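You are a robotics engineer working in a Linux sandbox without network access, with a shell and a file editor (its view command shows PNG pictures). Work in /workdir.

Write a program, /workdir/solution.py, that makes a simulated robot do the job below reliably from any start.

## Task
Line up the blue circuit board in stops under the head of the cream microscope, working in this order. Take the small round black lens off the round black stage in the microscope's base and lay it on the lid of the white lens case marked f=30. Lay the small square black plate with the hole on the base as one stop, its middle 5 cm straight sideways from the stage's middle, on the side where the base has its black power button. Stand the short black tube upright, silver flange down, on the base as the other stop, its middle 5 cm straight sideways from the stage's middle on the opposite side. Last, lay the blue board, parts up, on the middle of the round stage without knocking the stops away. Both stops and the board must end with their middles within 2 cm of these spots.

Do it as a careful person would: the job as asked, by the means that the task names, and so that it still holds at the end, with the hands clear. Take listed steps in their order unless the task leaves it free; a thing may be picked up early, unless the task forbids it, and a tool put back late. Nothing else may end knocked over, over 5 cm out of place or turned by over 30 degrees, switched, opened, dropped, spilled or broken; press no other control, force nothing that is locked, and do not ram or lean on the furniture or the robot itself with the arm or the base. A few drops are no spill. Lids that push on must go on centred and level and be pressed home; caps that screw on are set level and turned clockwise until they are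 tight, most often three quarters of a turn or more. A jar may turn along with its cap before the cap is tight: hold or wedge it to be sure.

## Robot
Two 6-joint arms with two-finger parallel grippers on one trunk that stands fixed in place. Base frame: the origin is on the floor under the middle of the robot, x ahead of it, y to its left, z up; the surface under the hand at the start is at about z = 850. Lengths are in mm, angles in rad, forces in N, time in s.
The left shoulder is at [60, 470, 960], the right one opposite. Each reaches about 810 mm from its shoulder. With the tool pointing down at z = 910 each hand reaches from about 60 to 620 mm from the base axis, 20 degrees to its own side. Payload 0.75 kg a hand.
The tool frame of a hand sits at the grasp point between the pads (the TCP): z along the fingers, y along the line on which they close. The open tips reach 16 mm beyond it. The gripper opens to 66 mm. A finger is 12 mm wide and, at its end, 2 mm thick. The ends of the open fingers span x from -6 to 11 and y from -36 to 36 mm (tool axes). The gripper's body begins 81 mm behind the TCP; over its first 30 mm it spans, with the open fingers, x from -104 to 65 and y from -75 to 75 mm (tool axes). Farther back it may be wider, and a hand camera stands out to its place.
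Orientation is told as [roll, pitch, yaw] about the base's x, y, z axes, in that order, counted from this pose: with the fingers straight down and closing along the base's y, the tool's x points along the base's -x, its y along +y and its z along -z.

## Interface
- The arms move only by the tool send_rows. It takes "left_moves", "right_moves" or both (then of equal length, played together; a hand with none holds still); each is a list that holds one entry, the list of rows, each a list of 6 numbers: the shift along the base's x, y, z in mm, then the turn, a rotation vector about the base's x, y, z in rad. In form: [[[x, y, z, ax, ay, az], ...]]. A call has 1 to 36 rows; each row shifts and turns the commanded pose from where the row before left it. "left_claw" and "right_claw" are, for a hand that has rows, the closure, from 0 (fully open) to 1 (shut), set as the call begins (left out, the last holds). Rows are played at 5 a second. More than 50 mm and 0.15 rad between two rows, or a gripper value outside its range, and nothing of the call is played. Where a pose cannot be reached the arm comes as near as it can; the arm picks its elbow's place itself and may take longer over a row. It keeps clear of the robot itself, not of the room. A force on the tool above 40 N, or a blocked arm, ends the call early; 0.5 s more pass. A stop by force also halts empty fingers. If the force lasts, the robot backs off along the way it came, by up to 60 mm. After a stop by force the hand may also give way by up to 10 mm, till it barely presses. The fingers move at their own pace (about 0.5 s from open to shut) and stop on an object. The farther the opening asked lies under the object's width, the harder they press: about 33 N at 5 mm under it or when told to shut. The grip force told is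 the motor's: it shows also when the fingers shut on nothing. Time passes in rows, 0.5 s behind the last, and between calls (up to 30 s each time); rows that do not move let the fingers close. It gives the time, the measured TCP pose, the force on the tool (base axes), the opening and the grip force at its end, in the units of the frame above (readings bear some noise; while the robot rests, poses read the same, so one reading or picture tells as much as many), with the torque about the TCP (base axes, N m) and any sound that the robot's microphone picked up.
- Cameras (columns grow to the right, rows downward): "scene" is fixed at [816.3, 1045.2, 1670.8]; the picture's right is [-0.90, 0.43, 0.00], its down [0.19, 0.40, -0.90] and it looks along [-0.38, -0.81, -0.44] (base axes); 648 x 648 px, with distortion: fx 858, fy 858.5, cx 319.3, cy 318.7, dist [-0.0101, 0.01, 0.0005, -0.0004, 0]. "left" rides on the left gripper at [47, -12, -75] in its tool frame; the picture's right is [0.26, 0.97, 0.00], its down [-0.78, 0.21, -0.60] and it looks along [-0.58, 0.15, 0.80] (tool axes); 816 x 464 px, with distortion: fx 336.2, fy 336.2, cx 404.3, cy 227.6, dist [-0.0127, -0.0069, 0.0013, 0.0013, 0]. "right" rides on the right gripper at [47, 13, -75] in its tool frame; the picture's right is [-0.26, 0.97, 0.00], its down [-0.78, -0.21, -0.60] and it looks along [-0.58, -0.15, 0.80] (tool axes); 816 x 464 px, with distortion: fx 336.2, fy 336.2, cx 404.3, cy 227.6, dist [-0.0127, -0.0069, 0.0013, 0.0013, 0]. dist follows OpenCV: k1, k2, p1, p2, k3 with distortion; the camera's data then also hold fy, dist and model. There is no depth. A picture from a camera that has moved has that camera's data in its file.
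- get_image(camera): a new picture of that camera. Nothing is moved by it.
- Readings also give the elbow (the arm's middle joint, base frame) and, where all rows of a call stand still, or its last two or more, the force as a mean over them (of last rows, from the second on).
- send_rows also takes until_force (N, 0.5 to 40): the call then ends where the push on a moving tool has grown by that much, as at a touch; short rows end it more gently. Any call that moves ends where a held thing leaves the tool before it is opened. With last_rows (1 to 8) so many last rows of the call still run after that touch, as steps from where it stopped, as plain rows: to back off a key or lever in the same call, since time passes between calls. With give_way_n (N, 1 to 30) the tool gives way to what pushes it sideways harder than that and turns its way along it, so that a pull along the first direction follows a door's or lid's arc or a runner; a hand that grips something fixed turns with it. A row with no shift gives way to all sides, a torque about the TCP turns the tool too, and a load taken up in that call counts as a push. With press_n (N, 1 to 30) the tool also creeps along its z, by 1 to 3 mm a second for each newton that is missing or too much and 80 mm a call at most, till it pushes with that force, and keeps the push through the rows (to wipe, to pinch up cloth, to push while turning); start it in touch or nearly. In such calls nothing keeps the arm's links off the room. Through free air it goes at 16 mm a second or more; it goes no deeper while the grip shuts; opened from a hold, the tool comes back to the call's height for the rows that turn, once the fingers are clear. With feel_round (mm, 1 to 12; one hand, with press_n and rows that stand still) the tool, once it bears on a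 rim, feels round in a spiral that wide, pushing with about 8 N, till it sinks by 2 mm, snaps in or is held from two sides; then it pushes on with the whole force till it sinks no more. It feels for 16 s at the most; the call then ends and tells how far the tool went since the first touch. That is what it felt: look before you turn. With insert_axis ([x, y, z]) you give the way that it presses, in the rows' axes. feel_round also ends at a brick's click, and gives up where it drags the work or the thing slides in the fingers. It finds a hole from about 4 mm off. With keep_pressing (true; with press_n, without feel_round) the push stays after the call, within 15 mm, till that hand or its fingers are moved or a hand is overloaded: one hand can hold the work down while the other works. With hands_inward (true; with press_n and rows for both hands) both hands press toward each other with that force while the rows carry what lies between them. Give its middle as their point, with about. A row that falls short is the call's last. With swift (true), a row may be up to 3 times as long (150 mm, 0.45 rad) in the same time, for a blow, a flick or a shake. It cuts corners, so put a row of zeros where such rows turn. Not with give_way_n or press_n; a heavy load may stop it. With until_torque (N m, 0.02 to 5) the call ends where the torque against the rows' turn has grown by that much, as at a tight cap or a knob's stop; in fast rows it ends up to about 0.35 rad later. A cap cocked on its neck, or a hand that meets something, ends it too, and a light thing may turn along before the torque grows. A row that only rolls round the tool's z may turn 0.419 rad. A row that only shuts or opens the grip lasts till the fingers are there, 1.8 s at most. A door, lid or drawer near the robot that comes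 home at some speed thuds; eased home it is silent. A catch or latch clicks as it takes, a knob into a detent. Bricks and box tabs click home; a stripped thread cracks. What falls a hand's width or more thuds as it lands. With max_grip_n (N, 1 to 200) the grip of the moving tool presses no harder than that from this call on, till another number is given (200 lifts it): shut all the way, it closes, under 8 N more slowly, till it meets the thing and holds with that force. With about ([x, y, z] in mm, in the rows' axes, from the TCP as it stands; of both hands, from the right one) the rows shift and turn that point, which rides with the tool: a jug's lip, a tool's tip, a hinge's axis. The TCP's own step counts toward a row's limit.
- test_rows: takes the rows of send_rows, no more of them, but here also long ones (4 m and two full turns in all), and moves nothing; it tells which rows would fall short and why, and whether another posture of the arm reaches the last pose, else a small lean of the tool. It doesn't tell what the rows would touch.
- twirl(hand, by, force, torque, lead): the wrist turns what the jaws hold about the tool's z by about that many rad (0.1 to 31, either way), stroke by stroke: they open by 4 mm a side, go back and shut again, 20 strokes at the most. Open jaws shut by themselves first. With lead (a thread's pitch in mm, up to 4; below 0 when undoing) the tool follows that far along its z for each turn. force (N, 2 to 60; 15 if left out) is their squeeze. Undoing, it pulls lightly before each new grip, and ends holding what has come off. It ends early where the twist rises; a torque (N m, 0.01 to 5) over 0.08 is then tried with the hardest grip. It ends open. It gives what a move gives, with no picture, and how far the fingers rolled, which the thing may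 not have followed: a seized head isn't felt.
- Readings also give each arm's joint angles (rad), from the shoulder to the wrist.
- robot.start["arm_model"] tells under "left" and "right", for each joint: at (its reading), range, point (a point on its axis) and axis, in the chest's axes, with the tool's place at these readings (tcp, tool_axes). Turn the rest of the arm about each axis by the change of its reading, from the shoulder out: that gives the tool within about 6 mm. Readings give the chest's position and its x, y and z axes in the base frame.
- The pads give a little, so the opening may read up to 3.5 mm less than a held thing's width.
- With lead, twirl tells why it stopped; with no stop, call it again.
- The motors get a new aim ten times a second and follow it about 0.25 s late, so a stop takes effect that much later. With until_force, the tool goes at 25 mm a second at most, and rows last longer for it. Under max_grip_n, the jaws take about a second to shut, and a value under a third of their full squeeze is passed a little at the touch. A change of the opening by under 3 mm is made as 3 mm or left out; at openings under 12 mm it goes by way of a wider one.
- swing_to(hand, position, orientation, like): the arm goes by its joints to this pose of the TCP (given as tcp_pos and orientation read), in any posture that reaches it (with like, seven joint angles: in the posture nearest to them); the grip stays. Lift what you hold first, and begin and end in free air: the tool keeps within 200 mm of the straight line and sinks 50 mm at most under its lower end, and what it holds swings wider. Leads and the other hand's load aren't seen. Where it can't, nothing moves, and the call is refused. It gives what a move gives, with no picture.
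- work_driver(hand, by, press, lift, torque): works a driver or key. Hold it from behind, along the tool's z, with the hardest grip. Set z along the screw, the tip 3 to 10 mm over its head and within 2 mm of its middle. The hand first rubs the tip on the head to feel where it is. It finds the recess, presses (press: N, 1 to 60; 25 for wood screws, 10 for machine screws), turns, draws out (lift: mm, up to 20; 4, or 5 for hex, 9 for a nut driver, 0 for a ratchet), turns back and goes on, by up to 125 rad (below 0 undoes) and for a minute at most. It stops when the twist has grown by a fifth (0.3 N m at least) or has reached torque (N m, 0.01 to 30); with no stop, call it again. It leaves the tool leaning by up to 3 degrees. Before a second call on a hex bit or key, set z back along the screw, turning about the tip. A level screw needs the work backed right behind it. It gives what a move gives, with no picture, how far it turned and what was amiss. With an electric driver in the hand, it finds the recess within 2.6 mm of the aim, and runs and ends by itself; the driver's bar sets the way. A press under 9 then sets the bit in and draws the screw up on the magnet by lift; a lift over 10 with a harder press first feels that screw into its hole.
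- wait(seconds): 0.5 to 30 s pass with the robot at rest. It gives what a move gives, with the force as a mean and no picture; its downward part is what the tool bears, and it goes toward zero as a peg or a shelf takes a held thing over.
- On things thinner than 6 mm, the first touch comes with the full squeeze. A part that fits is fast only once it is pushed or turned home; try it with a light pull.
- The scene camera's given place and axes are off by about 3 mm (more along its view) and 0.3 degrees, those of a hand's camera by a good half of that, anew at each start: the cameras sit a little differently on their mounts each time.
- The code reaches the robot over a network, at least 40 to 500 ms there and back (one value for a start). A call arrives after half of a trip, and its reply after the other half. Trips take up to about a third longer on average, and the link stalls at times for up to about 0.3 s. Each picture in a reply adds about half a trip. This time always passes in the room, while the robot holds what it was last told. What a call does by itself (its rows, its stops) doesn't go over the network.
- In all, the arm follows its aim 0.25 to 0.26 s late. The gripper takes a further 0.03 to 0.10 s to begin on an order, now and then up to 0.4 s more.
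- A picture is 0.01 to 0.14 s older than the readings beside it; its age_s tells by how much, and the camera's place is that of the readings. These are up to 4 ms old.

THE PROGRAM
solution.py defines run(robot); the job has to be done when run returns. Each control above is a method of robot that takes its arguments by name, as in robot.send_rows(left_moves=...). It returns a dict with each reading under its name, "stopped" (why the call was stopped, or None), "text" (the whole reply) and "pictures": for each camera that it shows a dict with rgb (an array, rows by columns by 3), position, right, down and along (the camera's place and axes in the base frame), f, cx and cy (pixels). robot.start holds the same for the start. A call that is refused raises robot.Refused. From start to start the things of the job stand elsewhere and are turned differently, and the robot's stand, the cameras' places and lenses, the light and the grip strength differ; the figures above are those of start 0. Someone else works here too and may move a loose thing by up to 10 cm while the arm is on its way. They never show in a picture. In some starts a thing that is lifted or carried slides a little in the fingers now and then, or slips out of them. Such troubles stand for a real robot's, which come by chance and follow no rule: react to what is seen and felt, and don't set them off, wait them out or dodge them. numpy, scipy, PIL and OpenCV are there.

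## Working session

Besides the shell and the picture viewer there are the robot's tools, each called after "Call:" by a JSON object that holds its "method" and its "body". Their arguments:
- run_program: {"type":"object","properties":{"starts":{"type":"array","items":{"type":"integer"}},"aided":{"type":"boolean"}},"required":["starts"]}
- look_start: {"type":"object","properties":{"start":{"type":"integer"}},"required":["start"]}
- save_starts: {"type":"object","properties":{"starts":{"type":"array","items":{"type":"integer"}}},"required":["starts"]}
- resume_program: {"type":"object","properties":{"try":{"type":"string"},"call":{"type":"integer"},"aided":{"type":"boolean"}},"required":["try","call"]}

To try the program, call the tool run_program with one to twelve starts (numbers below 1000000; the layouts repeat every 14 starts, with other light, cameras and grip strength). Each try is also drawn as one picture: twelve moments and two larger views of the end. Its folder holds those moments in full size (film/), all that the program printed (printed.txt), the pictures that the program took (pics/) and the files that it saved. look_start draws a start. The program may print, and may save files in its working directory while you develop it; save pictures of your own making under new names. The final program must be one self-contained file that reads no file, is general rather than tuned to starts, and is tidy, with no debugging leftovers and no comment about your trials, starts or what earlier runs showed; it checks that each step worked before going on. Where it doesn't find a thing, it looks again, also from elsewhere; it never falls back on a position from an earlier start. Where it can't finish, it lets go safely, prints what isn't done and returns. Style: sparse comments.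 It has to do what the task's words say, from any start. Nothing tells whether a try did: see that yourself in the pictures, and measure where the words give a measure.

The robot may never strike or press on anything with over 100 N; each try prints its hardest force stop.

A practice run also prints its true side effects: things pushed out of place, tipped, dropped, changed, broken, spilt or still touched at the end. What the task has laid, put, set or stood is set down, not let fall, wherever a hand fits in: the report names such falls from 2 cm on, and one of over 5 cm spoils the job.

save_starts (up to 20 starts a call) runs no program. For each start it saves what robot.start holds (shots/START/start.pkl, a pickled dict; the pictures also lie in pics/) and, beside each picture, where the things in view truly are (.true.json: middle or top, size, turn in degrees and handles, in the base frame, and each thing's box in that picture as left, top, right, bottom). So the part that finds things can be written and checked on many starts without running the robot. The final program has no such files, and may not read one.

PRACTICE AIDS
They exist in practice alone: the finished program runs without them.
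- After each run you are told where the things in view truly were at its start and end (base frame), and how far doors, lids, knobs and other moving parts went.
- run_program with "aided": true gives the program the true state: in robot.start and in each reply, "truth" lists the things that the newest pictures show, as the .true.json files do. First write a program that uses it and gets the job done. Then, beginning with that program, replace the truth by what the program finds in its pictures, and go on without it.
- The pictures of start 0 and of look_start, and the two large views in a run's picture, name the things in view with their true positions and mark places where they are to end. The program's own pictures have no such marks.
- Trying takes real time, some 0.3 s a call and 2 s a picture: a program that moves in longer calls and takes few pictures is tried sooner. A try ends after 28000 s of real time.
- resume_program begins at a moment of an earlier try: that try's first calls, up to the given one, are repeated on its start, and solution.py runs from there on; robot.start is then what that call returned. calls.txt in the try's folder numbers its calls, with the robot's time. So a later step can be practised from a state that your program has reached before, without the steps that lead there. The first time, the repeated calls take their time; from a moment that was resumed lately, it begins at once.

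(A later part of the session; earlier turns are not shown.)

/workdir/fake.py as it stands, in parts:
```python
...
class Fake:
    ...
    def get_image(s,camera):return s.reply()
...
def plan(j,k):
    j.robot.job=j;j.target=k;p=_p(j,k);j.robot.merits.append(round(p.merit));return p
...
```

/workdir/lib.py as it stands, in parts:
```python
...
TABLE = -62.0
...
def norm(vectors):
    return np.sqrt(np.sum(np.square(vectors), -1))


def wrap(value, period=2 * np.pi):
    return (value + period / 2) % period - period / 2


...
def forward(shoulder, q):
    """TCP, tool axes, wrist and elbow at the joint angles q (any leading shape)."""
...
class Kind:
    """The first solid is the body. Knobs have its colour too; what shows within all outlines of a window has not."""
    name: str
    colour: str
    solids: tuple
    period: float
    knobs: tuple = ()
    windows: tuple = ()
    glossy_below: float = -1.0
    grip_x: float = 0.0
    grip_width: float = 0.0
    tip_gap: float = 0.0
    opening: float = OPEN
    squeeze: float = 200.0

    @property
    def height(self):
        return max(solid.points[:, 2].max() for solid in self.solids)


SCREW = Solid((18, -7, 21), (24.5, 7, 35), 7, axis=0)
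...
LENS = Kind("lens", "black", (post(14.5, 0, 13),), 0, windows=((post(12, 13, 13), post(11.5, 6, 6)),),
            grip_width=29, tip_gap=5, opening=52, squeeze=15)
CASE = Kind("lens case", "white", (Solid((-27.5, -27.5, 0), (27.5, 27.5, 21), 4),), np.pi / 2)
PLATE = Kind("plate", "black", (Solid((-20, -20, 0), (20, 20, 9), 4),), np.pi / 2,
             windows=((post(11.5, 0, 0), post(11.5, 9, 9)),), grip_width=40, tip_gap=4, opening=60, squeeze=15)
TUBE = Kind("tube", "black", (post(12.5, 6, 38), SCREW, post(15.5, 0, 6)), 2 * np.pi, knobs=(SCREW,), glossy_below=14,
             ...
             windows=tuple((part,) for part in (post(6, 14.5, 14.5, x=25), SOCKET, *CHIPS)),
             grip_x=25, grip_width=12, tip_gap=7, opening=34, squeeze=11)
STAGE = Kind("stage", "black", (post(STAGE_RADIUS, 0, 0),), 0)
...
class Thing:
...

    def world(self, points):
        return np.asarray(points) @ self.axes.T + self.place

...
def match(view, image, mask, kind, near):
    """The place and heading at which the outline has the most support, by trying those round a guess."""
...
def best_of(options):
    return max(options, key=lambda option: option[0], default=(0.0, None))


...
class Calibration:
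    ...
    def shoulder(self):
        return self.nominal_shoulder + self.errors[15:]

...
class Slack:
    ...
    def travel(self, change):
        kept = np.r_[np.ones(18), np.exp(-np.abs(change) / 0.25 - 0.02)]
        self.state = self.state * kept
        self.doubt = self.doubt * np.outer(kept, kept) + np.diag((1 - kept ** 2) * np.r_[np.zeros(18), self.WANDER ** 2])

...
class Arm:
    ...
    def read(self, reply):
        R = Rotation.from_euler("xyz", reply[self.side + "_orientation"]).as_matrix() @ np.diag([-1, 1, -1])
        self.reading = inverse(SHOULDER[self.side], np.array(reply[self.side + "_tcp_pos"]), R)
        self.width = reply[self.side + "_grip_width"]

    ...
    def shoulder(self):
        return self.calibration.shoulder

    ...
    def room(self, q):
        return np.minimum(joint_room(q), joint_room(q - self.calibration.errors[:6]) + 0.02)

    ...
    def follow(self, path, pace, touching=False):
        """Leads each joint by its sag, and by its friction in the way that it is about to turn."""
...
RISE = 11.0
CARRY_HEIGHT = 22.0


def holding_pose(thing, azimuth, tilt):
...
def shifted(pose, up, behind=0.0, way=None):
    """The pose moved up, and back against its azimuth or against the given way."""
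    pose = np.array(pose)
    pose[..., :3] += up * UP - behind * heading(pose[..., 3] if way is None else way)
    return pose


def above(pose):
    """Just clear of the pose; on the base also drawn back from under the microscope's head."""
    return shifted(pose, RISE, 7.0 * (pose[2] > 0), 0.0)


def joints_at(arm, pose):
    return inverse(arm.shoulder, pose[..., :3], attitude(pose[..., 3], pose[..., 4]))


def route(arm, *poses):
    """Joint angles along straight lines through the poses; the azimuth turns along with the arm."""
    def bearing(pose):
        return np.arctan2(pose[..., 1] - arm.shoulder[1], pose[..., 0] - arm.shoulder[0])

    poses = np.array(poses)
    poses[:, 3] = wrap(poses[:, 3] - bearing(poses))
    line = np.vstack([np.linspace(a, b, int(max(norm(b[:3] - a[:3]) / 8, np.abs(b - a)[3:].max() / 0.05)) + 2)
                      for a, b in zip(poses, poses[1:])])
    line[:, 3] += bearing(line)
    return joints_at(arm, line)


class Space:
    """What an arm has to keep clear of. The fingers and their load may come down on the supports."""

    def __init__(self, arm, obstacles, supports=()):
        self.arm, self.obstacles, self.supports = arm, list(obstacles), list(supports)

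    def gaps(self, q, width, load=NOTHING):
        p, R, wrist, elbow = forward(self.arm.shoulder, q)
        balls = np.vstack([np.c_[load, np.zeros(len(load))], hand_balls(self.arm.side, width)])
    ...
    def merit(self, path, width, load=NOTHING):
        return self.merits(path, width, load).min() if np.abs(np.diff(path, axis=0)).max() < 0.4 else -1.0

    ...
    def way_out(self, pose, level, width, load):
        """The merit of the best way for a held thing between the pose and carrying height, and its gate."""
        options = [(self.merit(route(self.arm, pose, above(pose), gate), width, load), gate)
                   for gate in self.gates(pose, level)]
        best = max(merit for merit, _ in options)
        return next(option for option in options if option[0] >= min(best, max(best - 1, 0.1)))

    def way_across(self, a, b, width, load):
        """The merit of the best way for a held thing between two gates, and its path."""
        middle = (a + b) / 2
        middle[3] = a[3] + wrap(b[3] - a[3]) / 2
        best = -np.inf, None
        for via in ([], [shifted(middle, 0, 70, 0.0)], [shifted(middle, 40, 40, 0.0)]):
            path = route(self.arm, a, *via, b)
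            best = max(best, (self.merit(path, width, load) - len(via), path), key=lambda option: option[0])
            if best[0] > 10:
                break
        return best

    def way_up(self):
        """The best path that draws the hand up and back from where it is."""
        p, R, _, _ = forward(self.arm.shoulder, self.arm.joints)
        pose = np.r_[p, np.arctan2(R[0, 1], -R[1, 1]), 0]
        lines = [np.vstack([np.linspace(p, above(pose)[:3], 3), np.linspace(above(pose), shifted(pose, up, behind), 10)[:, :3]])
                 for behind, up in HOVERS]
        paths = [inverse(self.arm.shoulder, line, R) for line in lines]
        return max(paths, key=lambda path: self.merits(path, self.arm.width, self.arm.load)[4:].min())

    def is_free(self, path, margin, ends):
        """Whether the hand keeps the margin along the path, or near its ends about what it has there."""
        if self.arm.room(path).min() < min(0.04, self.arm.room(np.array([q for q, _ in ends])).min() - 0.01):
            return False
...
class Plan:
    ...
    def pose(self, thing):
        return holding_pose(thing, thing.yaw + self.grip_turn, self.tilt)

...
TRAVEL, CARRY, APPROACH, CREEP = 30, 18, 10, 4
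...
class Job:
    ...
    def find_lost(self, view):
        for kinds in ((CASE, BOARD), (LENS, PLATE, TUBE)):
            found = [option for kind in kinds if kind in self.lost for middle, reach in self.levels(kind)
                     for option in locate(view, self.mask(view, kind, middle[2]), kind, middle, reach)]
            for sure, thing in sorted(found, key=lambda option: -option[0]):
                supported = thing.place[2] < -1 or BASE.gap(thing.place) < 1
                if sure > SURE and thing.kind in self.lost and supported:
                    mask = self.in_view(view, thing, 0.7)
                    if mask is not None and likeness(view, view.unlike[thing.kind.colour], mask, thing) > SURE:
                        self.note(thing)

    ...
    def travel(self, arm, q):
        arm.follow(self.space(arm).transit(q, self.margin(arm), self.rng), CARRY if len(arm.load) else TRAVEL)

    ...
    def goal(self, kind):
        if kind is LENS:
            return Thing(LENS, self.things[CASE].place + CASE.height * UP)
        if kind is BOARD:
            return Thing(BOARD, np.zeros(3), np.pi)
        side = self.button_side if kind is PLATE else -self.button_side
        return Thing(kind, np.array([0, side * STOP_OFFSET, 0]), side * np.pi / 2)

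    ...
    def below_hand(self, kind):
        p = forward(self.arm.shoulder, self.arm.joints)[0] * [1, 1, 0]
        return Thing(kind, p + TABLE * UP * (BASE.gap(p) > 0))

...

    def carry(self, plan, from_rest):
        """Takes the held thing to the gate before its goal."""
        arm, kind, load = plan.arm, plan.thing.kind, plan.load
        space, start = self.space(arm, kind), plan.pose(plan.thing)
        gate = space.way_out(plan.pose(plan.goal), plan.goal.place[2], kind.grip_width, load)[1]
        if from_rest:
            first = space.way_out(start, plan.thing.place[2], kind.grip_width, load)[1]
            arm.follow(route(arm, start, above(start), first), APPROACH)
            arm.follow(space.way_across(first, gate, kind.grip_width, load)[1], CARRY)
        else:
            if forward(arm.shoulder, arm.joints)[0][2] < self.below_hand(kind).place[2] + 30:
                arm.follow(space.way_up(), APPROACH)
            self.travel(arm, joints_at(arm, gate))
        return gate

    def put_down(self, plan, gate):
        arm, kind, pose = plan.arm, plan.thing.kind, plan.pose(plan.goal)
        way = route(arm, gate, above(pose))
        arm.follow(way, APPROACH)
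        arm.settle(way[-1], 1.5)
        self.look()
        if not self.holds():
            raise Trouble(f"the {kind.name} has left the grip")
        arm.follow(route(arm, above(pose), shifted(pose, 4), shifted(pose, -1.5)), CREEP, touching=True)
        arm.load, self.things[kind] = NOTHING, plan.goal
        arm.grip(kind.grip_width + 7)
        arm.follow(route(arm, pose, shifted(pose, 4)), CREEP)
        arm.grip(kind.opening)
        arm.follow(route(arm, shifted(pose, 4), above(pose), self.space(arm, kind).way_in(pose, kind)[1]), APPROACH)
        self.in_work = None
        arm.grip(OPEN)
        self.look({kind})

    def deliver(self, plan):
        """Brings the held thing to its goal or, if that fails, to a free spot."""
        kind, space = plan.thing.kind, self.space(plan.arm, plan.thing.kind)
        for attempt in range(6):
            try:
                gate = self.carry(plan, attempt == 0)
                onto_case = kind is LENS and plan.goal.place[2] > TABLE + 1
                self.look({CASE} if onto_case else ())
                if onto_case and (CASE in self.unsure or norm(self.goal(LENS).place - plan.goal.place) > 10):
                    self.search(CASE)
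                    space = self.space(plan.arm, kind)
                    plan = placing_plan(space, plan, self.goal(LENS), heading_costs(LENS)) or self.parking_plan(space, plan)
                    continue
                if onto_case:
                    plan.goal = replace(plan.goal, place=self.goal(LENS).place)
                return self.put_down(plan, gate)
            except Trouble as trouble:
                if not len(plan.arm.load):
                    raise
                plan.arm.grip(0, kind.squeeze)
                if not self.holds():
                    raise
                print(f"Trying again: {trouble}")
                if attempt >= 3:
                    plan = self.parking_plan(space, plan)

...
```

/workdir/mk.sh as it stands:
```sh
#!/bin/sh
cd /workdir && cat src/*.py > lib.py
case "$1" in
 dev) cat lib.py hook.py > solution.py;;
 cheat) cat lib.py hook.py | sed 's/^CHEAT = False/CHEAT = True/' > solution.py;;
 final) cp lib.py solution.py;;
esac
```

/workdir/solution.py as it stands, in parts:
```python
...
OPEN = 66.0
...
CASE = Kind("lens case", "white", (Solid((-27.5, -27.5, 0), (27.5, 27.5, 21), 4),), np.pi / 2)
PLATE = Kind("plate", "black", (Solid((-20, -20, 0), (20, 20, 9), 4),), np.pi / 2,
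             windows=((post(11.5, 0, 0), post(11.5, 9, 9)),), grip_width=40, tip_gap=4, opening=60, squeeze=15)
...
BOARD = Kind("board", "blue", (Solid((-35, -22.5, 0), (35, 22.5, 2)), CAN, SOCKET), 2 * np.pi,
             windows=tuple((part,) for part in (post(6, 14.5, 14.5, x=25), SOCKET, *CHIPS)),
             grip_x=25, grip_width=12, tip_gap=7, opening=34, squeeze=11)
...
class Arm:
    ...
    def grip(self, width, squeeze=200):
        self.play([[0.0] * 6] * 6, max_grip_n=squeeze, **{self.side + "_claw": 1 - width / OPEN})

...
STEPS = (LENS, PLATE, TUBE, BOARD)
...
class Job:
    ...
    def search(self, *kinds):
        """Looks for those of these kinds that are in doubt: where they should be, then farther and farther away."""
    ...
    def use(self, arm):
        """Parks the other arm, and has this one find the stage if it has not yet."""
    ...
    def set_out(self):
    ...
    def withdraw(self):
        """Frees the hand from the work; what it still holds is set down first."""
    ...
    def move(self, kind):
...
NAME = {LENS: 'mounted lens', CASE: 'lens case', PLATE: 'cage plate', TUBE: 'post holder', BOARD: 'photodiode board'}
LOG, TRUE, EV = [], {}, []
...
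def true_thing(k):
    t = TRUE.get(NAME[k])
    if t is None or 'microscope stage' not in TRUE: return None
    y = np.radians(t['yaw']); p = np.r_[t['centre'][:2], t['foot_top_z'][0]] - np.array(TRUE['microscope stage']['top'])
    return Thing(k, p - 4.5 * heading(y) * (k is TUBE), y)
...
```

```bash
cd /workdir && export OMP_NUM_THREADS=1 OPENBLAS_NUM_THREADS=1; cat > ed.py <<'EOF'
def sub(p,*pairs):
    p='src/'+p+'.py' if '.' not in p else p;s=open(p).read()
    for a,b in pairs:
        assert a in s,(p,a)
        s=s.replace(a,b)
    open(p,'w').write(s)
def between(p,a,b,new):
    p='src/'+p+'.py' if '.' not in p else p;s=open(p).read();i=s.index(a);j=s.index(b,i) if b else len(s);open(p,'w').write(s[:i]+new+s[j:])
EOF
python3 - <<'EOF'
from ed import *
sub('c_room',("grip_width=29, tip_gap=5","grip_width=29, tip_gap=3"),("grip_width=40, tip_gap=4","grip_width=40, tip_gap=2"),("grip_width=12, tip_gap=7","grip_width=12, tip_gap=3.5"))
between('i_plan',"def route(","class Space",'''def line_through(arm, *poses):
    """Poses along straight lines through the given ones; the azimuth turns along with the arm."""
    def bearing(pose):
        return np.arctan2(pose[..., 1] - arm.shoulder[1], pose[..., 0] - arm.shoulder[0])

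    poses = np.array(poses)
    poses[:, 3] = wrap(poses[:, 3] - bearing(poses))
    line = np.vstack([np.linspace(a, b, int(max(norm(b[:3] - a[:3]) / 8, np.abs(b - a)[3:].max() / 0.05)) + 2)
                      for a, b in zip(poses, poses[1:])])
    line[:, 3] += bearing(line)
    return line


def route(arm, *poses):
    return joints_at(arm, line_through(arm, *poses))


''')
between('i_plan',"    def way_across","    def way_up",'''    def way_across(self, a, b, width, load):
        """The merit of the best way for a held thing between two gates, and the poses that it goes through."""
        middle = (a + b) / 2
        middle[3] = a[3] + wrap(b[3] - a[3]) / 2
        best = -np.inf, None
        for via in ([], [shifted(middle, 0, 70, 0.0)], [shifted(middle, 40, 40, 0.0)]):
            best = best_of([best, (self.merit(route(self.arm, a, *via, b), width, load) - len(via), [a, *via, b])])
            if best[0] > 10:
                break
        return best

    def low_way(self, poses, width, load):
        """The way through the poses, let down between its ends so that a thing that slips does not fall far."""
        line, drops = line_through(self.arm, *poses), np.arange(0, 70, 4.0)
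        q = joints_at(self.arm, line - drops[:, None, None] * np.eye(5)[2]).reshape(-1, 6)
        gaps = Space(self.arm, self.obstacles + self.supports).gaps(np.nan_to_num(q), width, load)
        fine = ((gaps > CLEARANCE) & (self.arm.room(q) > 0.12)).reshape(len(drops), -1)
        fine[:, [0, -1]] = False
        heights = line[:, 2] - drops[np.cumprod(fine[1:], 0).sum(0)]
        run = np.r_[0, np.cumsum(norm(np.diff(line[:, :2], axis=0)))]
        line[:, 2] = np.minimum(line[:, 2], np.max(heights - 3 * np.abs(run - run[:, None]), 1))
        return route(self.arm, *line)

''')
sub('i_plan',("CARRY_HEIGHT = 22.0\n","CARRY_HEIGHT = 22.0\nCLEARANCE = 17.0\n"))
between('j_job',"    def carry(","    def put_down",'''    def carry(self, plan, from_rest):
        """Takes the held thing to the pose from which it goes down to its goal."""
        arm, kind, load = plan.arm, plan.thing.kind, plan.load
        space, start, end = self.space(arm, kind), plan.pose(plan.thing), plan.pose(plan.goal)
        gate = space.way_out(end, plan.goal.place[2], kind.grip_width, load)[1]
        if not from_rest:
            if forward(arm.shoulder, arm.joints)[0][2] < self.below_hand(kind).place[2] + 30:
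                arm.follow(space.way_up(), APPROACH)
            self.travel(arm, joints_at(arm, gate))
            return gate
        first = space.way_out(start, plan.thing.place[2], kind.grip_width, load)[1]
        poses = space.way_across(first, gate, kind.grip_width, load)[1]
        poses = [above(start)] * plan.thing.on_table + poses + [above(end)] * plan.goal.on_table
        arm.follow(route(arm, start, above(start), poses[0]), APPROACH)
        arm.follow(space.low_way(poses, kind.grip_width, load), CARRY)
        return poses[-1]

''')
sub('j_job',("shifted(pose, -1.5)","shifted(pose, -1)"),("onto_case = kind is LENS and plan.goal.place[2] > TABLE + 1","onto_case = kind is LENS and not plan.goal.on_table"),
("supported = thing.place[2] < -1 or","supported = thing.place[2] < -1 or"))
sub('c_room',('''    def world(self, points):''','''    @property
    def on_table(self):
        return bool(self.place[2] < TABLE + 1)

    def world(self, points):'''))
EOF
./mk.sh final; cat exp1.py; (python3 fake.py 0 7 0 0 0 & python3 fake.py 7 14 0 0 0; wait)
```

```text
# ======== experiment: carry one thing to and fro
def work(job):
    global GRIP_FORCE
    job.set_out(); job.use(job.arm); job.search(CASE, *STEPS)
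    spots = [s for s in job.free_spots(BOARD, np.array([-170, -150, TABLE]))]
    spots = [np.array([-150., -230, TABLE]), np.array([-60., -170, TABLE])]
    out = []
    for n in range(18):
        GRIP_FORCE = (200, 12)[n % 2]
        job.goal = lambda kind: Thing(BOARD, max(spots, key=lambda s: norm(s - job.things[BOARD].place)), np.pi) if kind is BOARD else Job.goal(job, kind)
        n0 = len(LOG); res = 'ok'
        try:
            job.withdraw(); job.arm.grip(OPEN); job.search(BOARD)
            if BOARD in job.unsure: out.append('lost'); break
            p0 = job.things[BOARD].place; job.move(BOARD)
        except Trouble as t:
            res = str(t)[-75:-45] if 'stopped' in str(t) else str(t)
            if 'stopped' in str(t):
                at = forward(job.arm.shoulder, job.arm.joints)[0]; job.robot.get_image(camera='scene'); job.robot.get_image(camera=job.arm.side); tt = true_thing(BOARD)
                res = f"SLIP {str(t)[26:45]} at {at.round()} from {p0.round()} to {tt.place.round()} y{np.degrees(tt.yaw):.0f} t{TRUE[NAME[BOARD]]['tilt']}"
        for r in LOG[n0:]:
            if len(r['load']) and NAME[BOARD] in r['truth']:
                p, R, _, _ = forward(r['shoulder'], r['joints']); t = r['truth'][NAME[BOARD]]; d = t['foot_top_z'][0] - 912 - (p + r['load'] @ R.T)[:, 2].min()
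                if d < -1.8: res += f" {d:.0f}/{t['tilt']:.0f}"
        out.append(f'{GRIP_FORCE}:{res}')
    print(' | '.join(out))
Job.work = work
7 7 ok t259 looks28 cpu5 gap9.1 works@10 [7, 9, 12, 9] lensl latel tuber oardr [] []
8 8 ok t222 looks26 cpu5 gap9.3 works@11 [7, 12, 12, 8] lensr later tuber oardr [] []
9 9 ok t255 looks28 cpu4 gap9.1 works@11 [7, 9, 12, 9] lensl latel tuber oardr [] []
10 10 ok t305 looks32 cpu7 gap9.3 works@10 [7, 7, 6, 11, 3] lensl latel tuber tubel oardl [] []
11 11 ok t242 looks25 cpu5 gap9.0 works@8 [7, 6, 12, 9] lensr later tuber oardr [] []
12 12 ok t231 looks26 cpu4 gap8.7 lens case@28 [7, 7, 12, 9] lensl latel tubel oardl [] []
13 13 ok t236 looks26 cpu4 gap8.9 works@12 [7, 12, 12, 9] lensl latel tubel oardl [] []
7 of 7
0 0 ok t234 looks27 cpu7 gap9.3 works@13 [7, 12, 12, 7] lensr later tuber oardr [] []
1 1 ok t231 looks26 cpu7 gap3.2 works@26 [7, 1, 12, 9] lensr later tuber oardr [] []
2 2 ok t275 looks28 cpu8 gap9.3 works@17 [7, 12, 12, 9] lensr later tuber oardr [] []
3 3 ok t245 looks26 cpu5 gap8.1 plate@17 [4, 7, 12, 9] lensr later tuber oardr [] []
4 4 ok t214 looks24 cpu4 gap5.4 tube@24 [7, 3, 11, 9] lensl latel tubel oardl [] []
5 5 ok t226 looks25 cpu4 gap9.3 works@11 [7, 12, 12, 7] lensr later tuber oardr [] []
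6 6 ok t228 looks24 cpu4 gap9.0 works@9 [7, 11, 12, 9] lensr later tuber oardr [] []
7 of 7
```

```bash
cd /workdir && export OMP_NUM_THREADS=1 OPENBLAS_NUM_THREADS=1; cat > exp2.py <<'EOF'

# ======== experiment: carry things to and fro
def work(job):
    job.set_out(); job.use(job.arm); job.search(CASE, *STEPS); out = []
    home = dict(job.things); plain = job.goal
    for kind in [LENS] + [BOARD, BOARD, PLATE, PLATE, BOARD, BOARD] * 4:
        try:
            job.withdraw(); job.arm.grip(OPEN); job.search(kind)
            if kind in job.unsure: out.append('lost'); break
            up = job.things[kind].on_table or kind is LENS
            job.goal = plain if up else lambda k: home[k] if k is kind else plain(k)
            job.move(kind); res = '^' if up else 'v'
        except Trouble as t:
            res = str(t)[-40:]
            if 'stopped' in str(t):
                at = forward(job.arm.shoulder, job.arm.joints)[0]; job.robot.get_image(camera='scene'); job.robot.get_image(camera=job.arm.side); tt = true_thing(kind)
                res = f" SLIP {str(t)[37:44]} {str(t)[59:75]} at {at.round()} to {tt.place.round()} t{TRUE[NAME[kind]]['tilt']} "
        out.append(kind.name[0] + res)
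    print(' '.join(out))
Job.work = work
EOF
./mk.sh dev; cat exp2.py >> solution.py
```

```text
(no output)
```

Call:
{"method": "run_program", "body": {"starts": [3,9,17,106], "aided": true}}

```text
start 3: the program ran to its end; ended at 913 s after 415 calls; force stops 0; side effects: none; picture: runs/014_start3/film.png
truly, at the start (base frame, mm): mounted lens middle [550.0, -100.0, 918.0], turned 180.0 degrees; lens case middle [499.0, 66.0, 861.0], turned 71.0 degrees; cage plate middle [349.0, 95.0, 854.0], turned 147.0 degrees; microscope stage top [550.0, -100.0, 912.0], turned -90.0 degrees; post holder middle [361.0, -83.0, 869.0], turned -58.0 degrees; photodiode board middle [379.0, -359.0, 858.0], turned 180.0 degrees; stereo microscope power button middle [447.0, -30.0, 878.0], slid to -0.0 (shut 0.0, open 2.0); microscope head middle [576.0, -100.0, 1120.0], slid to 23.8 (shut 0.0, open 24.0); stereo microscope middle [580.0, -100.0, 1016.0], turned -90.0 degrees; plastic wrapping film middle [447.0, 318.0, 853.0], its own corners [[559.0, 450.0, 858.0], [321.0, 425.0, 850.0], [357.0, 186.0, 856.0], [546.0, 206.0, 850.0]], 92% lying open; parts box middle [625.0, 110.0, 864.0], turned -92.0 degrees; microscope focus knob middle [680.0, -138.0, 1000.0], turned to 297.3 degrees (shut 0.0, open 300.0); fibre holder middle [590.0, -360.0, 858.0], turned 180.0 degrees
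truly, at the end (base frame, mm): mounted lens middle [497.0, 67.0, 878.0], turned -177.0 degrees; lens case middle [499.0, 65.0, 861.0], turned 71.0 degrees; cage plate middle [551.0, -48.0, 916.0], turned 90.0 degrees; microscope stage top [550.0, -100.0, 912.0], turned -90.0 degrees; post holder middle [361.0, -83.0, 869.0], turned -58.0 degrees; photodiode board middle [479.0, -95.0, 920.0], turned -177.0 degrees; plastic wrapping film middle [447.0, 318.0, 853.0], its own corners [[559.0, 450.0, 858.0], [321.0, 425.0, 850.0], [357.0, 186.0, 856.0], [546.0, 206.0, 850.0]], 92% lying open; fusion splicer power button middle [563.0, -640.0, 958.0], slid to -0.0 (shut 0.0, open 2.0)
truly, parts that move: stereo microscope power button slides from 0 (shut) to 2 (open) mm: -0 at the start, -0 to -0 on the way, -0 at the end; microscope head slides from 0 (shut) to 24 (open) mm: 23.8 at the start, 23.7 to 23.8 on the way, 23.7 at the end; microscope focus knob turns from 0 (shut) to 300 (open) degrees: 297.3 at the start, 296.4 to 297.3 on the way, 296.4 at the end; fusion splicer power button slides from 0 (shut) to 2 (open) mm: -0 at the start, -0 to -0 on the way, -0 at the end; hand power meter power button slides from 0 (shut) to 2 (open) mm: -0 at the start, -0 to -0 on the way, -0 at the end
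l^ b^ bv p SLIP  row 28 the held thing l at [-79.  53.  32.] to [-84.  60.   0.] t0  pv b^ bv b^ b SLIP  row 13 the held thing l at [-107.    4.   32.] to [-71.   5.   0.] t0  p SLIP  row 9  he held thing le at [-170.  150.  -27.] to [-176.  171.  -62.] t0  p^ bv bv bv bv pv p^ bv bv bv bv pv p^ bv bv
Not done: the tube is not in its place.
Not done: the board is not in its place.
calls 415 looks 89 t 913 cpu 53 miss 0 bad 0

start 9: the program ran to its end; ended at 1392 s after 654 calls; force stops 0; side effects: none; picture: runs/014_start9/film.png
truly, at the start (base frame, mm): mounted lens middle [550.0, 0.0, 918.0], turned 180.0 degrees; lens case middle [433.0, 187.0, 861.0], turned 56.0 degrees; cage plate middle [328.0, 71.0, 854.0], turned -78.0 degrees; microscope stage top [550.0, 0.0, 912.0], turned -90.0 degrees; post holder middle [368.0, -171.0, 869.0], turned 24.0 degrees; photodiode board middle [469.0, -169.0, 858.0], turned 180.0 degrees; stereo microscope power button middle [447.0, 70.0, 878.0], slid to -0.0 (shut 0.0, open 2.0); microscope head middle [576.0, 0.0, 1120.0], slid to 23.8 (shut 0.0, open 24.0); microscope zoom knob middle [600.0, 47.0, 1110.0], turned to 0.0 degrees (shut 0.0, open 120.0); stereo microscope middle [580.0, 0.0, 1016.0], turned -90.0 degrees; plastic wrapping film middle [447.0, 418.0, 853.0], its own corners [[559.0, 550.0, 858.0], [321.0, 525.0, 850.0], [357.0, 286.0, 856.0], [546.0, 306.0, 850.0]], 92% lying open; fibre holder middle [590.0, -260.0, 858.0], turned 180.0 degrees; microscope focus knob middle [680.0, -38.0, 1000.0], turned to 297.3 degrees (shut 0.0, open 300.0); parts box middle [625.0, 210.0, 864.0], turned -92.0 degrees
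truly, at the end (base frame, mm): mounted lens middle [432.0, 189.0, 878.0], turned -180.0 degrees; lens case middle [434.0, 187.0, 861.0], turned 56.0 degrees; cage plate middle [550.0, 53.0, 916.0], turned -90.0 degrees; microscope stage top [550.0, 0.0, 912.0], turned -90.0 degrees; post holder middle [368.0, -171.0, 869.0], turned 24.0 degrees; photodiode board middle [547.0, 1.0, 920.0], turned -174.0 degrees; plastic wrapping film middle [447.0, 418.0, 853.0], its own corners [[559.0, 550.0, 858.0], [321.0, 525.0, 850.0], [357.0, 286.0, 856.0], [546.0, 306.0, 850.0]], 92% lying open; fusion splicer power button middle [563.0, -540.0, 958.0], slid to -0.0 (shut 0.0, open 2.0)
truly, parts that move: stereo microscope power button slides from 0 (shut) to 2 (open) mm: -0 at the start, -0 to -0 on the way, -0 at the end; microscope head slides from 0 (shut) to 24 (open) mm: 23.8 at the start, 23.7 to 23.8 on the way, 23.7 at the end; microscope zoom knob turns from 0 (shut) to 120 (open) degrees: 0 at the start, 0 to 0 on the way, 0 at the end; microscope focus knob turns from 0 (shut) to 300 (open) degrees: 297.3 at the start, 295.8 to 297.3 on the way, 295.8 at the end; fusion splicer power button slides from 0 (shut) to 2 (open) mm: -0 at the start, -0 to -0 on the way, -0 at the end; splicer wind cover turns from 0 (shut) to 100 (open) degrees: -0 at the start, -0 to -0 on the way, -0 at the end
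l^ b^ bv p^ p SLIP row 8 (  held thing left at [-48.  50.  27.] to [-19.  50.   0.] t0  b^ b^ bv b^ pv p^ bv b^ bv b^ pv p^ bv b^ bv b^ pv p^ bv b^
Not done: the tube is not in its place.
calls 654 looks 125 t 1392 cpu 66 miss 0 bad 0

start 17: the program ran to its end; ended at 1215 s after 552 calls; force stops 0; side effects: none; picture: runs/014_start17/film.png
truly, at the start (base frame, mm): mounted lens middle [550.0, -100.0, 918.0], turned -180.0 degrees; lens case middle [499.0, 66.0, 861.0], turned 71.0 degrees; cage plate middle [349.0, 95.0, 854.0], turned 147.0 degrees; microscope stage top [550.0, -100.0, 912.0], turned -90.0 degrees; post holder middle [361.0, -83.0, 869.0], turned -58.0 degrees; photodiode board middle [379.0, -359.0, 858.0], turned -180.0 degrees; stereo microscope power button middle [447.0, -30.0, 878.0], slid to -0.0 (shut 0.0, open 2.0); microscope head middle [576.0, -100.0, 1120.0], slid to 23.8 (shut 0.0, open 24.0); fibre holder middle [590.0, -360.0, 858.0], turned 180.0 degrees; stereo microscope middle [580.0, -100.0, 1016.0], turned -90.0 degrees; microscope focus knob middle [680.0, -137.0, 1000.0], turned to 297.3 degrees (shut 0.0, open 300.0); plastic wrapping film middle [447.0, 318.0, 853.0], its own corners [[559.0, 450.0, 858.0], [320.0, 425.0, 850.0], [357.0, 186.0, 856.0], [546.0, 206.0, 850.0]], 92% lying open; fibre holder middle [590.0, -470.0, 858.0], turned 180.0 degrees; parts box middle [625.0, 110.0, 864.0], turned -92.0 degrees
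truly, at the end (base frame, mm): mounted lens middle [498.0, 66.0, 878.0], turned -176.0 degrees; lens case middle [499.0, 66.0, 861.0], turned 71.0 degrees; cage plate middle [347.0, 95.0, 854.0], turned 148.0 degrees; microscope stage top [550.0, -100.0, 912.0], turned -90.0 degrees; post holder middle [361.0, -83.0, 869.0], turned -58.0 degrees; photodiode board middle [551.0, -101.0, 920.0], turned -180.0 degrees; plastic wrapping film middle [447.0, 318.0, 853.0], its own corners [[559.0, 450.0, 858.0], [320.0, 425.0, 850.0], [357.0, 186.0, 856.0], [546.0, 206.0, 850.0]], 92% lying open; fusion splicer power button middle [563.0, -640.0, 958.0], slid to -0.0 (shut 0.0, open 2.0)
truly, parts that move: stereo microscope power button slides from 0 (shut) to 2 (open) mm: -0 at the start, -0 to -0 on the way, -0 at the end; microscope head slides from 0 (shut) to 24 (open) mm: 23.8 at the start, 23.7 to 23.8 on the way, 23.7 at the end; microscope focus knob turns from 0 (shut) to 300 (open) degrees: 297.3 at the start, 296.5 to 297.3 on the way, 296.5 at the end; fusion splicer power button slides from 0 (shut) to 2 (open) mm: -0 at the start, -0 to -0 on the way, -0 at the end
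l^ bthe fingers did not close on the board bthe fingers did not close on the board p^ pv bthe fingers did not close on the board b^ bv bthe fingers did not close on the board p^ pv bthe fingers did not close on the board bthe fingers did not close on the board bthe fingers did not close on the board bthe fingers did not close on the board p^ pv bthe fingers did not close on the board bthe fingers did not close on the board b^ bv p^ pv bthe fingers did not close on the board b^
Not done: the plate is not in its place.
Not done: the tube is not in its place.
calls 552 looks 107 t 1215 cpu 60 miss 0 bad 0

start 106: the program ran to its end; ended at 1396 s after 637 calls; force stops 0; side effects: none; picture: runs/014_start106/film.png
truly, at the start (base frame, mm): mounted lens middle [600.0, -450.0, 918.0], turned -180.0 degrees; lens case middle [338.0, -219.0, 861.0], turned 160.0 degrees; cage plate middle [371.0, -470.0, 854.0], turned -82.0 degrees; microscope stage top [600.0, -450.0, 912.0], turned -90.0 degrees; post holder middle [402.0, -536.0, 869.0], turned -134.0 degrees; photodiode board middle [456.0, -705.0, 858.0], turned -180.0 degrees; stereo microscope power button middle [497.0, -380.0, 878.0], slid to -0.0 (shut 0.0, open 2.0); microscope head middle [626.0, -450.0, 1120.0], slid to 23.8 (shut 0.0, open 24.0); microscope zoom knob middle [650.0, -402.0, 1110.0], turned to 0.0 degrees (shut 0.0, open 120.0); stereo microscope middle [630.0, -450.0, 1016.0], turned -90.0 degrees; parts box middle [675.0, -240.0, 864.0], turned -92.0 degrees; plastic wrapping film middle [497.0, -32.0, 853.0], its own corners [[609.0, 100.0, 858.0], [370.0, 75.0, 850.0], [407.0, -164.0, 856.0], [596.0, -144.0, 850.0]], 92% lying open
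truly, at the end (base frame, mm): mounted lens middle [338.0, -219.0, 878.0], turned -144.0 degrees; lens case middle [338.0, -220.0, 861.0], turned 160.0 degrees; cage plate middle [600.0, -399.0, 916.0], turned -10.0 degrees; microscope stage top [600.0, -450.0, 912.0], turned -90.0 degrees; post holder middle [402.0, -536.0, 869.0], turned -134.0 degrees; photodiode board middle [455.0, -704.0, 858.0], turned 177.0 degrees; stereo microscope power button middle [497.0, -380.0, 878.0], slid to -0.0 (shut 0.0, open 2.0); microscope head middle [626.0, -450.0, 1120.0], slid to 23.7 (shut 0.0, open 24.0); microscope zoom knob middle [650.0, -402.0, 1110.0], turned to 0.0 degrees (shut 0.0, open 120.0)
truly, parts that move: stereo microscope power button slides from 0 (shut) to 2 (open) mm: -0 at the start, -0 to -0 on the way, -0 at the end; microscope head slides from 0 (shut) to 24 (open) mm: 23.8 at the start, 23.7 to 23.8 on the way, 23.7 at the end; microscope zoom knob turns from 0 (shut) to 120 (open) degrees: 0 at the start, 0 to 0 on the way, 0 at the end; fusion splicer power button slides from 0 (shut) to 2 (open) mm: -0 at the start, -0 to -0 on the way, -0 at the end; splicer wind cover turns from 0 (shut) to 100 (open) degrees: -0 at the start, -0 to -0 on the way, -0 at the end
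l^ b^ bv pthe fingers did not close on the plate pthe fingers did not close on the plate b^ bv b^ bv pthe fingers did not close on the plate p SLIP  row 25 the held thing l at [-87.  50.  31.] to [-88.  43.   0.] t0  b^ bv b^ bv pv p^ b^ bv b^ bv pv p^ b^ bv
Not done: the tube is not in its place.
calls 637 looks 126 t 1396 cpu 71 miss 0 bad 0
```

```bash
cd /workdir && export OMP_NUM_THREADS=1 OPENBLAS_NUM_THREADS=1; grep -B3 'did not close' runs/014_start17/events.txt | grep -v TROUBLE | cut -c1-120 | head -24; echo; grep -B3 'did not close' runs/014_start106/events.txt | grep -v TROUBLE| cut -c1-120 | head -12; echo; tail -14 runs/014_start3/events.txt | cut -c1-150; python3 m9.py '014*'; for s in 3 9 17 106; do grep 'grip.* 0 ->' runs/014_start$s/events.txt | awk '{printf "%s/%s ",$5,$6}'; echo; done
```

```text
  go 44 t98 pace 4 miss [1.5 0.9 2.3] [ 0.1 -0.2 -0.2 -0.1  0.2 -0.1] F [ 5.  2. 12.] bend 2.38 w 33.8
  go 45 t100 pace 4 miss [1.4 0.7 2.2] [-0.1 -0.3 -0.1 -0.2  0.  -0.1] F [ 5.  9. 20.] bend 2.38 w 33.8
  grip 46 0 -> 20.4 9.5
--
  go 62 t143 pace 4 miss [1.6 0.5 2.2] [ 0.1 -0.1 -0.1 -0.7  0.4  0.7] F [-2. -5. 18.] bend 2.46 w 33.9
  go 63 t145 pace 4 miss [1.8 0.4 2. ] [-0.2 -0.2 -0.3  0.2 -0.  -0.7] F [-1.  2. 19.] bend 2.46 w 33.9
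  grip 64 0 -> 26.1 8.9
--
  go 132 t292 pace 4 miss [2.1 0.4 2.6] [-0.1 -0.3 -0.2 -0.4  0.1 -0. ] F [-2. -2. 18.] bend 2.41 w 34.1
  go 133 t294 pace 4 miss [2.  0.5 2.6] [-0.1 -0.3 -0.1 -0.5  0.   0. ] F [ 2. -3. 20.] bend 2.41 w 34.1
  grip 134 0 -> 28.3 8.5
--
  go 201 t445 pace 4 miss [1.8 0.3 2.3] [-0.  -0.2 -0.1 -0.4  0.2  0. ] F [ 0. -1. 20.] bend 2.32 w 33.9
  go 202 t447 pace 4 miss [1.7 0.3 2.2] [-0.  -0.2 -0.1 -0.4  0.2  0.1] F [ 3.  2. 18.] bend 2.32 w 33.9
  grip 203 0 -> 29.0 8.8
--
  go 265 t582 pace 4 miss [2.1 0.4 2.5] [-0.1 -0.2 -0.2 -0.3  0.2 -0.1] F [-4. -1. 20.] bend 2.39 w 34.1
  go 266 t583 pace 4 miss [2.3 0.6 2.6] [-0.2 -0.2 -0.2 -0.3  0.1 -0.1] F [-0. -4. 26.] bend 2.39 w 34.1
  grip 267 0 -> 29.6 7.8
--
  go 282 t620 pace 4 miss [1.9 1.  2.6] [ 0.1 -0.2 -0.3 -0.2  0.3  0.1] F [-3. -2. 19.] bend 2.39 w 33.7
  go 283 t621 pace 4 miss [2.  1.  2.4] [ 0.  -0.2 -0.2 -0.4  0.2 -0. ] F [-3.  0. 22.] bend 2.39 w 33.7
  grip 284 0 -> 31.2 9.6
--

  go 109 t266 pace 4 miss [-0.3 -0.7  1.5] [-0.  -0.2  0.  -0.   0.3 -0. ] F [-5.  4. 26.] bend 1.97 w 60.2
  go 110 t268 pace 4 miss [-0.3 -0.7  1.5] [-0.  -0.2 -0.   0.   0.4  0. ] F [-6.  6. 28.] bend 1.97 w 60.2
  grip 111 0 -> 52.4 12.3
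--
  go 126 t303 pace 4 miss [ 0.2 -0.4  1.9] [ 0.  -0.2 -0.  -0.1  0.3 -0.1] F [-1.  4. 24.] bend 1.97 w 60.2
  go 127 t305 pace 4 miss [ 0.2 -0.4  1.9] [ 0.  -0.2 -0.  -0.1  0.3 -0.1] F [-5.  3. 25.] bend 1.97 w 60.2
  grip 128 0 -> 59.8 12.6
--
  go 244 t553 pace 4 miss [0.5 0.4 1.8] [ 0.1 -0.2 -0.1 -0.1  0.2 -0.3] F [-12.  -0.  21.] bend 1.97 w 60.2
  go 245 t554 pace 4 miss [0.5 0.2 1.9] [ 0.1 -0.3 -0.1 -0.1  0.2 -0.3] F [-0.  6. 26.] bend 1.97 w 60.2
  grip 246 0 -> 48.6 12.6

 look 85 call 406 r cam [-67.  40. 149.] grid  w 66.0 | oard0.7 late1.6 | unsure  btn2.0
  grip 407 66.0 -> 66.0 0.2
nosave Can't get local object 'work.<locals>.<lambda>'
PLAN board right m11.8 tilt 30 az -27>-30 [-71.5   5.5   0. ] > [-170.8 -259.7  -62. ]
  go 408 t896 pace 30 miss [-1.8 -2.3 -0.7] [-0.  -0.4  0.7  0.2  0.  -0.1] F [ 7. 10. -3.] bend 0.94 w 66.0
 look 86 call 409 r cam [-170.   25.  141.] grid  w 66.0 | tube1.3 | unsure oard btn2.0
  grip 410 66.0 -> 66.0 0.1
  go 411 t902 pace 30 miss [-1.3  0.9  1.9] [ 0.2 -0.1 -0.2 -0.1  0.   0.2] F [ 6. 20.  6.] bend 0.99 w 66.0
 look 87 call 412 r cam [-274.   19.  285.] grid  w 66.0 | oard1.1 | unsure  btn3.0
nosave Can't get local object 'work.<locals>.<lambda>'
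PLAN board right m12.0 tilt 30 az -28>-30 [-70.1   5.6   0. ] > [-170.8 -259.7  -62. ]
  go 413 t906 pace 30 miss [ 0.7  1.2 -0.9] [-0.1  0.2 -0.2  0.1 -0.3 -0.3] F [-11. -17.  -2.] bend 0.95 w 66.0
 look 88 call 414 r cam [-158.   24.  126.] grid  w 66.0 | tube1.0 lens1.1 | unsure oard btn3.0
  go 415 t913 pace 30 miss [-0.   0.4  2.7] [ 0.2 -0.7 -0.1 -0.  -0.6 -0.1] F [8. 2. 8.] bend 1.60 w 66.0
14_106  | l 1 1 0 1 | b 4 3 | b 2 2 | p | p | b 3 3 | b 5t6 4t6 | b 3 2 | b 5t7 5t7 | p | p OUT(go1 row 25) | b 2 2 | b 3 2 | b 3 1 | b 3 2 | p 4 4 | p 2 1 | b 2 2 | b 3 2 | b 2 3 | b 2 2 | p 2 2 | p 2 2 | b 3 2 | b 3 2
14_17  | l 1 1 | b | b | p 2 2 | p 1 1 | b | b 3 2 | b 5t4 5t4 | b | p 1 6 | p 1 2 | b | b | b | b | p 4 4 | p 4 5 | b | b | b 2 3 | b 3 3 | p 2 2 | p 7 6 | b | b 2 2
14_3  | l 1 1 | b 2 3 | b 2 2 | p OUT(go1 row 28) | p 2 2 | b 2 3 | b 3t3 4 | b 1 1 | b OUT(go0 row 13) | p OUT(go1 row 9) | p 2 3 | p 1 1 | p 5 5 | p 3 3 | p 6 6
14_9  | l 0 1 | b 4t44 3 | b 4t3 4t3 | p 2 2 | p OUT(go0 row 8) | b 2 2 | b 5t7 5t6 | b 3 3 | p 2 2 | p 2 4 | b 3 2 | b 3 3 | b 3 3 | b 3 3 | p 3 2 | p 2 2 | b 3 3 | b 3 3 | b 4t4 4t3 | b 3 3 | p 3 2 | p 2 2 | b 3 2 | b 3 7
29.0/12.7 10.9/13.2 10.9/12.3 39.3/12.4 0.0/0.0 39.3/12.5 15.2/8.0 10.9/13.5 11.2/13.6 10.9/12.4 0.0/25.9 39.3/12.0 0.0/0.0 39.3/15.9 39.3/12.4 39.3/15.8 39.3/16.3 39.3/12.8 
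29.1/12.4 11.0/11.4 10.8/12.0 39.3/12.2 39.3/12.1 0.0/0.1 11.0/10.5 10.8/13.1 11.0/9.3 39.1/15.6 39.1/16.2 10.8/13.9 10.8/13.0 10.8/13.7 11.0/10.8 39.3/12.8 39.3/13.0 10.8/15.1 11.0/11.5 10.8/14.1 11.0/12.3 39.1/16.1 39.1/16.1 10.8/15.3 11.0/10.5 
29.1/12.4 20.4/9.5 26.1/8.9 39.3/15.8 39.3/12.1 28.3/8.5 15.5/7.2 11.1/11.6 29.0/8.8 39.3/12.1 39.3/12.2 29.6/7.8 31.2/9.6 19.2/8.9 26.7/9.1 39.3/12.4 39.3/15.8 28.6/8.7 26.0/9.5 15.1/8.7 10.9/12.7 39.3/16.2 39.3/12.6 25.1/8.9 11.1/13.0 
29.2/12.4 11.2/9.2 10.9/10.5 52.4/12.3 59.8/12.6 10.9/10.6 10.9/12.7 10.9/13.7 10.9/13.0 48.6/12.6 39.4/12.5 1.0/0.1 11.2/9.8 10.9/15.0 10.9/14.2 10.9/12.2 39.4/12.7 39.1/15.7 11.2/9.3 10.9/13.3 10.9/11.3 10.9/12.7 39.1/16.4 39.4/14.9 10.9/10.8 10.5/13.5 
```

```bash
cd /workdir && export OMP_NUM_THREADS=1 OPENBLAS_NUM_THREADS=1; cat > m10.py <<'EOF'
import sys,glob,re,collections,numpy as np
D=collections.defaultdict(list)
for run in [r for a in sys.argv[1].split(',') for r in sorted(glob.glob('runs/'+a))]:
    L=open(run+'/events.txt').read().split('\n');gos=[]
    for l in L:
        if l.startswith('PLAN'):k=l.split()[1];tilt=int(re.search(r'tilt (\d+)',l)[1]);lv='T' if '-62.' in l.split('>')[1] else 'B';first=True
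        elif l.startswith('  go'):
            a=re.findall(r'\[([^\]]*)\]',l);gos.append((float(a[0].split()[2]),float(a[2].split()[2])))
        elif l.startswith(' look'):gos=[]
        elif re.match(r'  grip \d+ 0 ->',l) and first:
            first=False;D[k,lv,tilt,run[6:8]+run[14:]].append('%.1f/%.0f'%gos[-1])
for k in sorted(D):print(*k,' '.join(D[k]))
EOF
python3 m10.py '014*'; python3 m10.py '013*' | awk '{printf "%s%s%s:%s ",substr($1,1,1),$2,$3,$5}'
```

```text
board B 40 14106 2.8/11 2.7/9 2.4/16 2.4/13 2.7/8 3.0/6 2.6/9 2.7/14
board B 40 1417 2.8/12 3.2/10
board B 40 143 3.1/11 2.7/9 2.9/8
board B 40 149 3.1/12
board B 43 149 3.0/7 2.7/12 2.9/8 3.0/6 2.6/14 2.6/11
board T 40 14106 2.6/14 2.6/13 2.5/13 2.2/14 2.4/15 2.1/15 2.3/12 2.4/14
board T 40 1417 2.2/20 2.0/19 2.6/20 2.4/14 2.2/18 2.6/26 2.4/22 2.5/21 2.5/22 2.4/20 2.4/23 2.4/28 2.4/16 2.6/17
board T 40 143 2.1/17 2.4/20 2.4/21
board T 43 149 2.7/13 3.0/14 2.9/13 2.8/10 2.8/15 3.1/14 2.6/13 2.9/12
lens B 49 14106 1.2/1
lens B 49 1417 1.3/6
lens B 49 143 0.9/7
lens B 49 149 0.6/6
plate B 30 14106 2.0/12
plate B 35 143 1.6/11
plate B 40 14106 1.8/6
plate B 40 1417 1.9/13
plate B 40 143 2.0/2 1.9/11
plate B 40 149 1.8/5 1.7/7
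plate B 43 1417 2.2/4 2.1/12 2.4/5
plate B 43 149 1.9/11 1.8/12
plate T 40 14106 1.5/28 1.9/25 1.9/26 1.7/12 1.4/20 1.9/21
plate T 40 1417 1.7/12
plate T 40 143 1.8/6 1.6/7 1.5/8 1.3/7
plate T 40 149 1.6/14
plate T 43 1417 1.8/7 1.9/6 2.0/10
plate T 43 143 1.7/8
plate T 43 149 2.1/12 1.9/10 2.2/11
bT40:-0.4/7 bT40:0.5/3 bT43:-0.1/4 bT43:-0.5/6 bT43:0.5/5 bT43:0.6/6 bT43:-0.6/6 bT43:0.9/5 lB52:-0.5/1 lB52:0.7/2 lB52:-0.2/4 lB52:0.1/-8 lB52:-0.9/1 lB52:1.4/-4 lB52:-0.8/6 lB52:-1.5/6 pT30:-0.4/6 pT35:-0.3/7 pT40:0.4/8 pT40:0.0/3 pT43:-0.1/4 pT43:-0.2/6 pT43:0.3/6 pT43:-0.5/6 tT30:0.8/-6 tT30:-0.2/1 tT40:-0.5/6 tT40:-1.3/-8 tT43:0.2/-8 tT43:-0.3/5 tT43:-0.5/5 tT46:-0.9/4 
```

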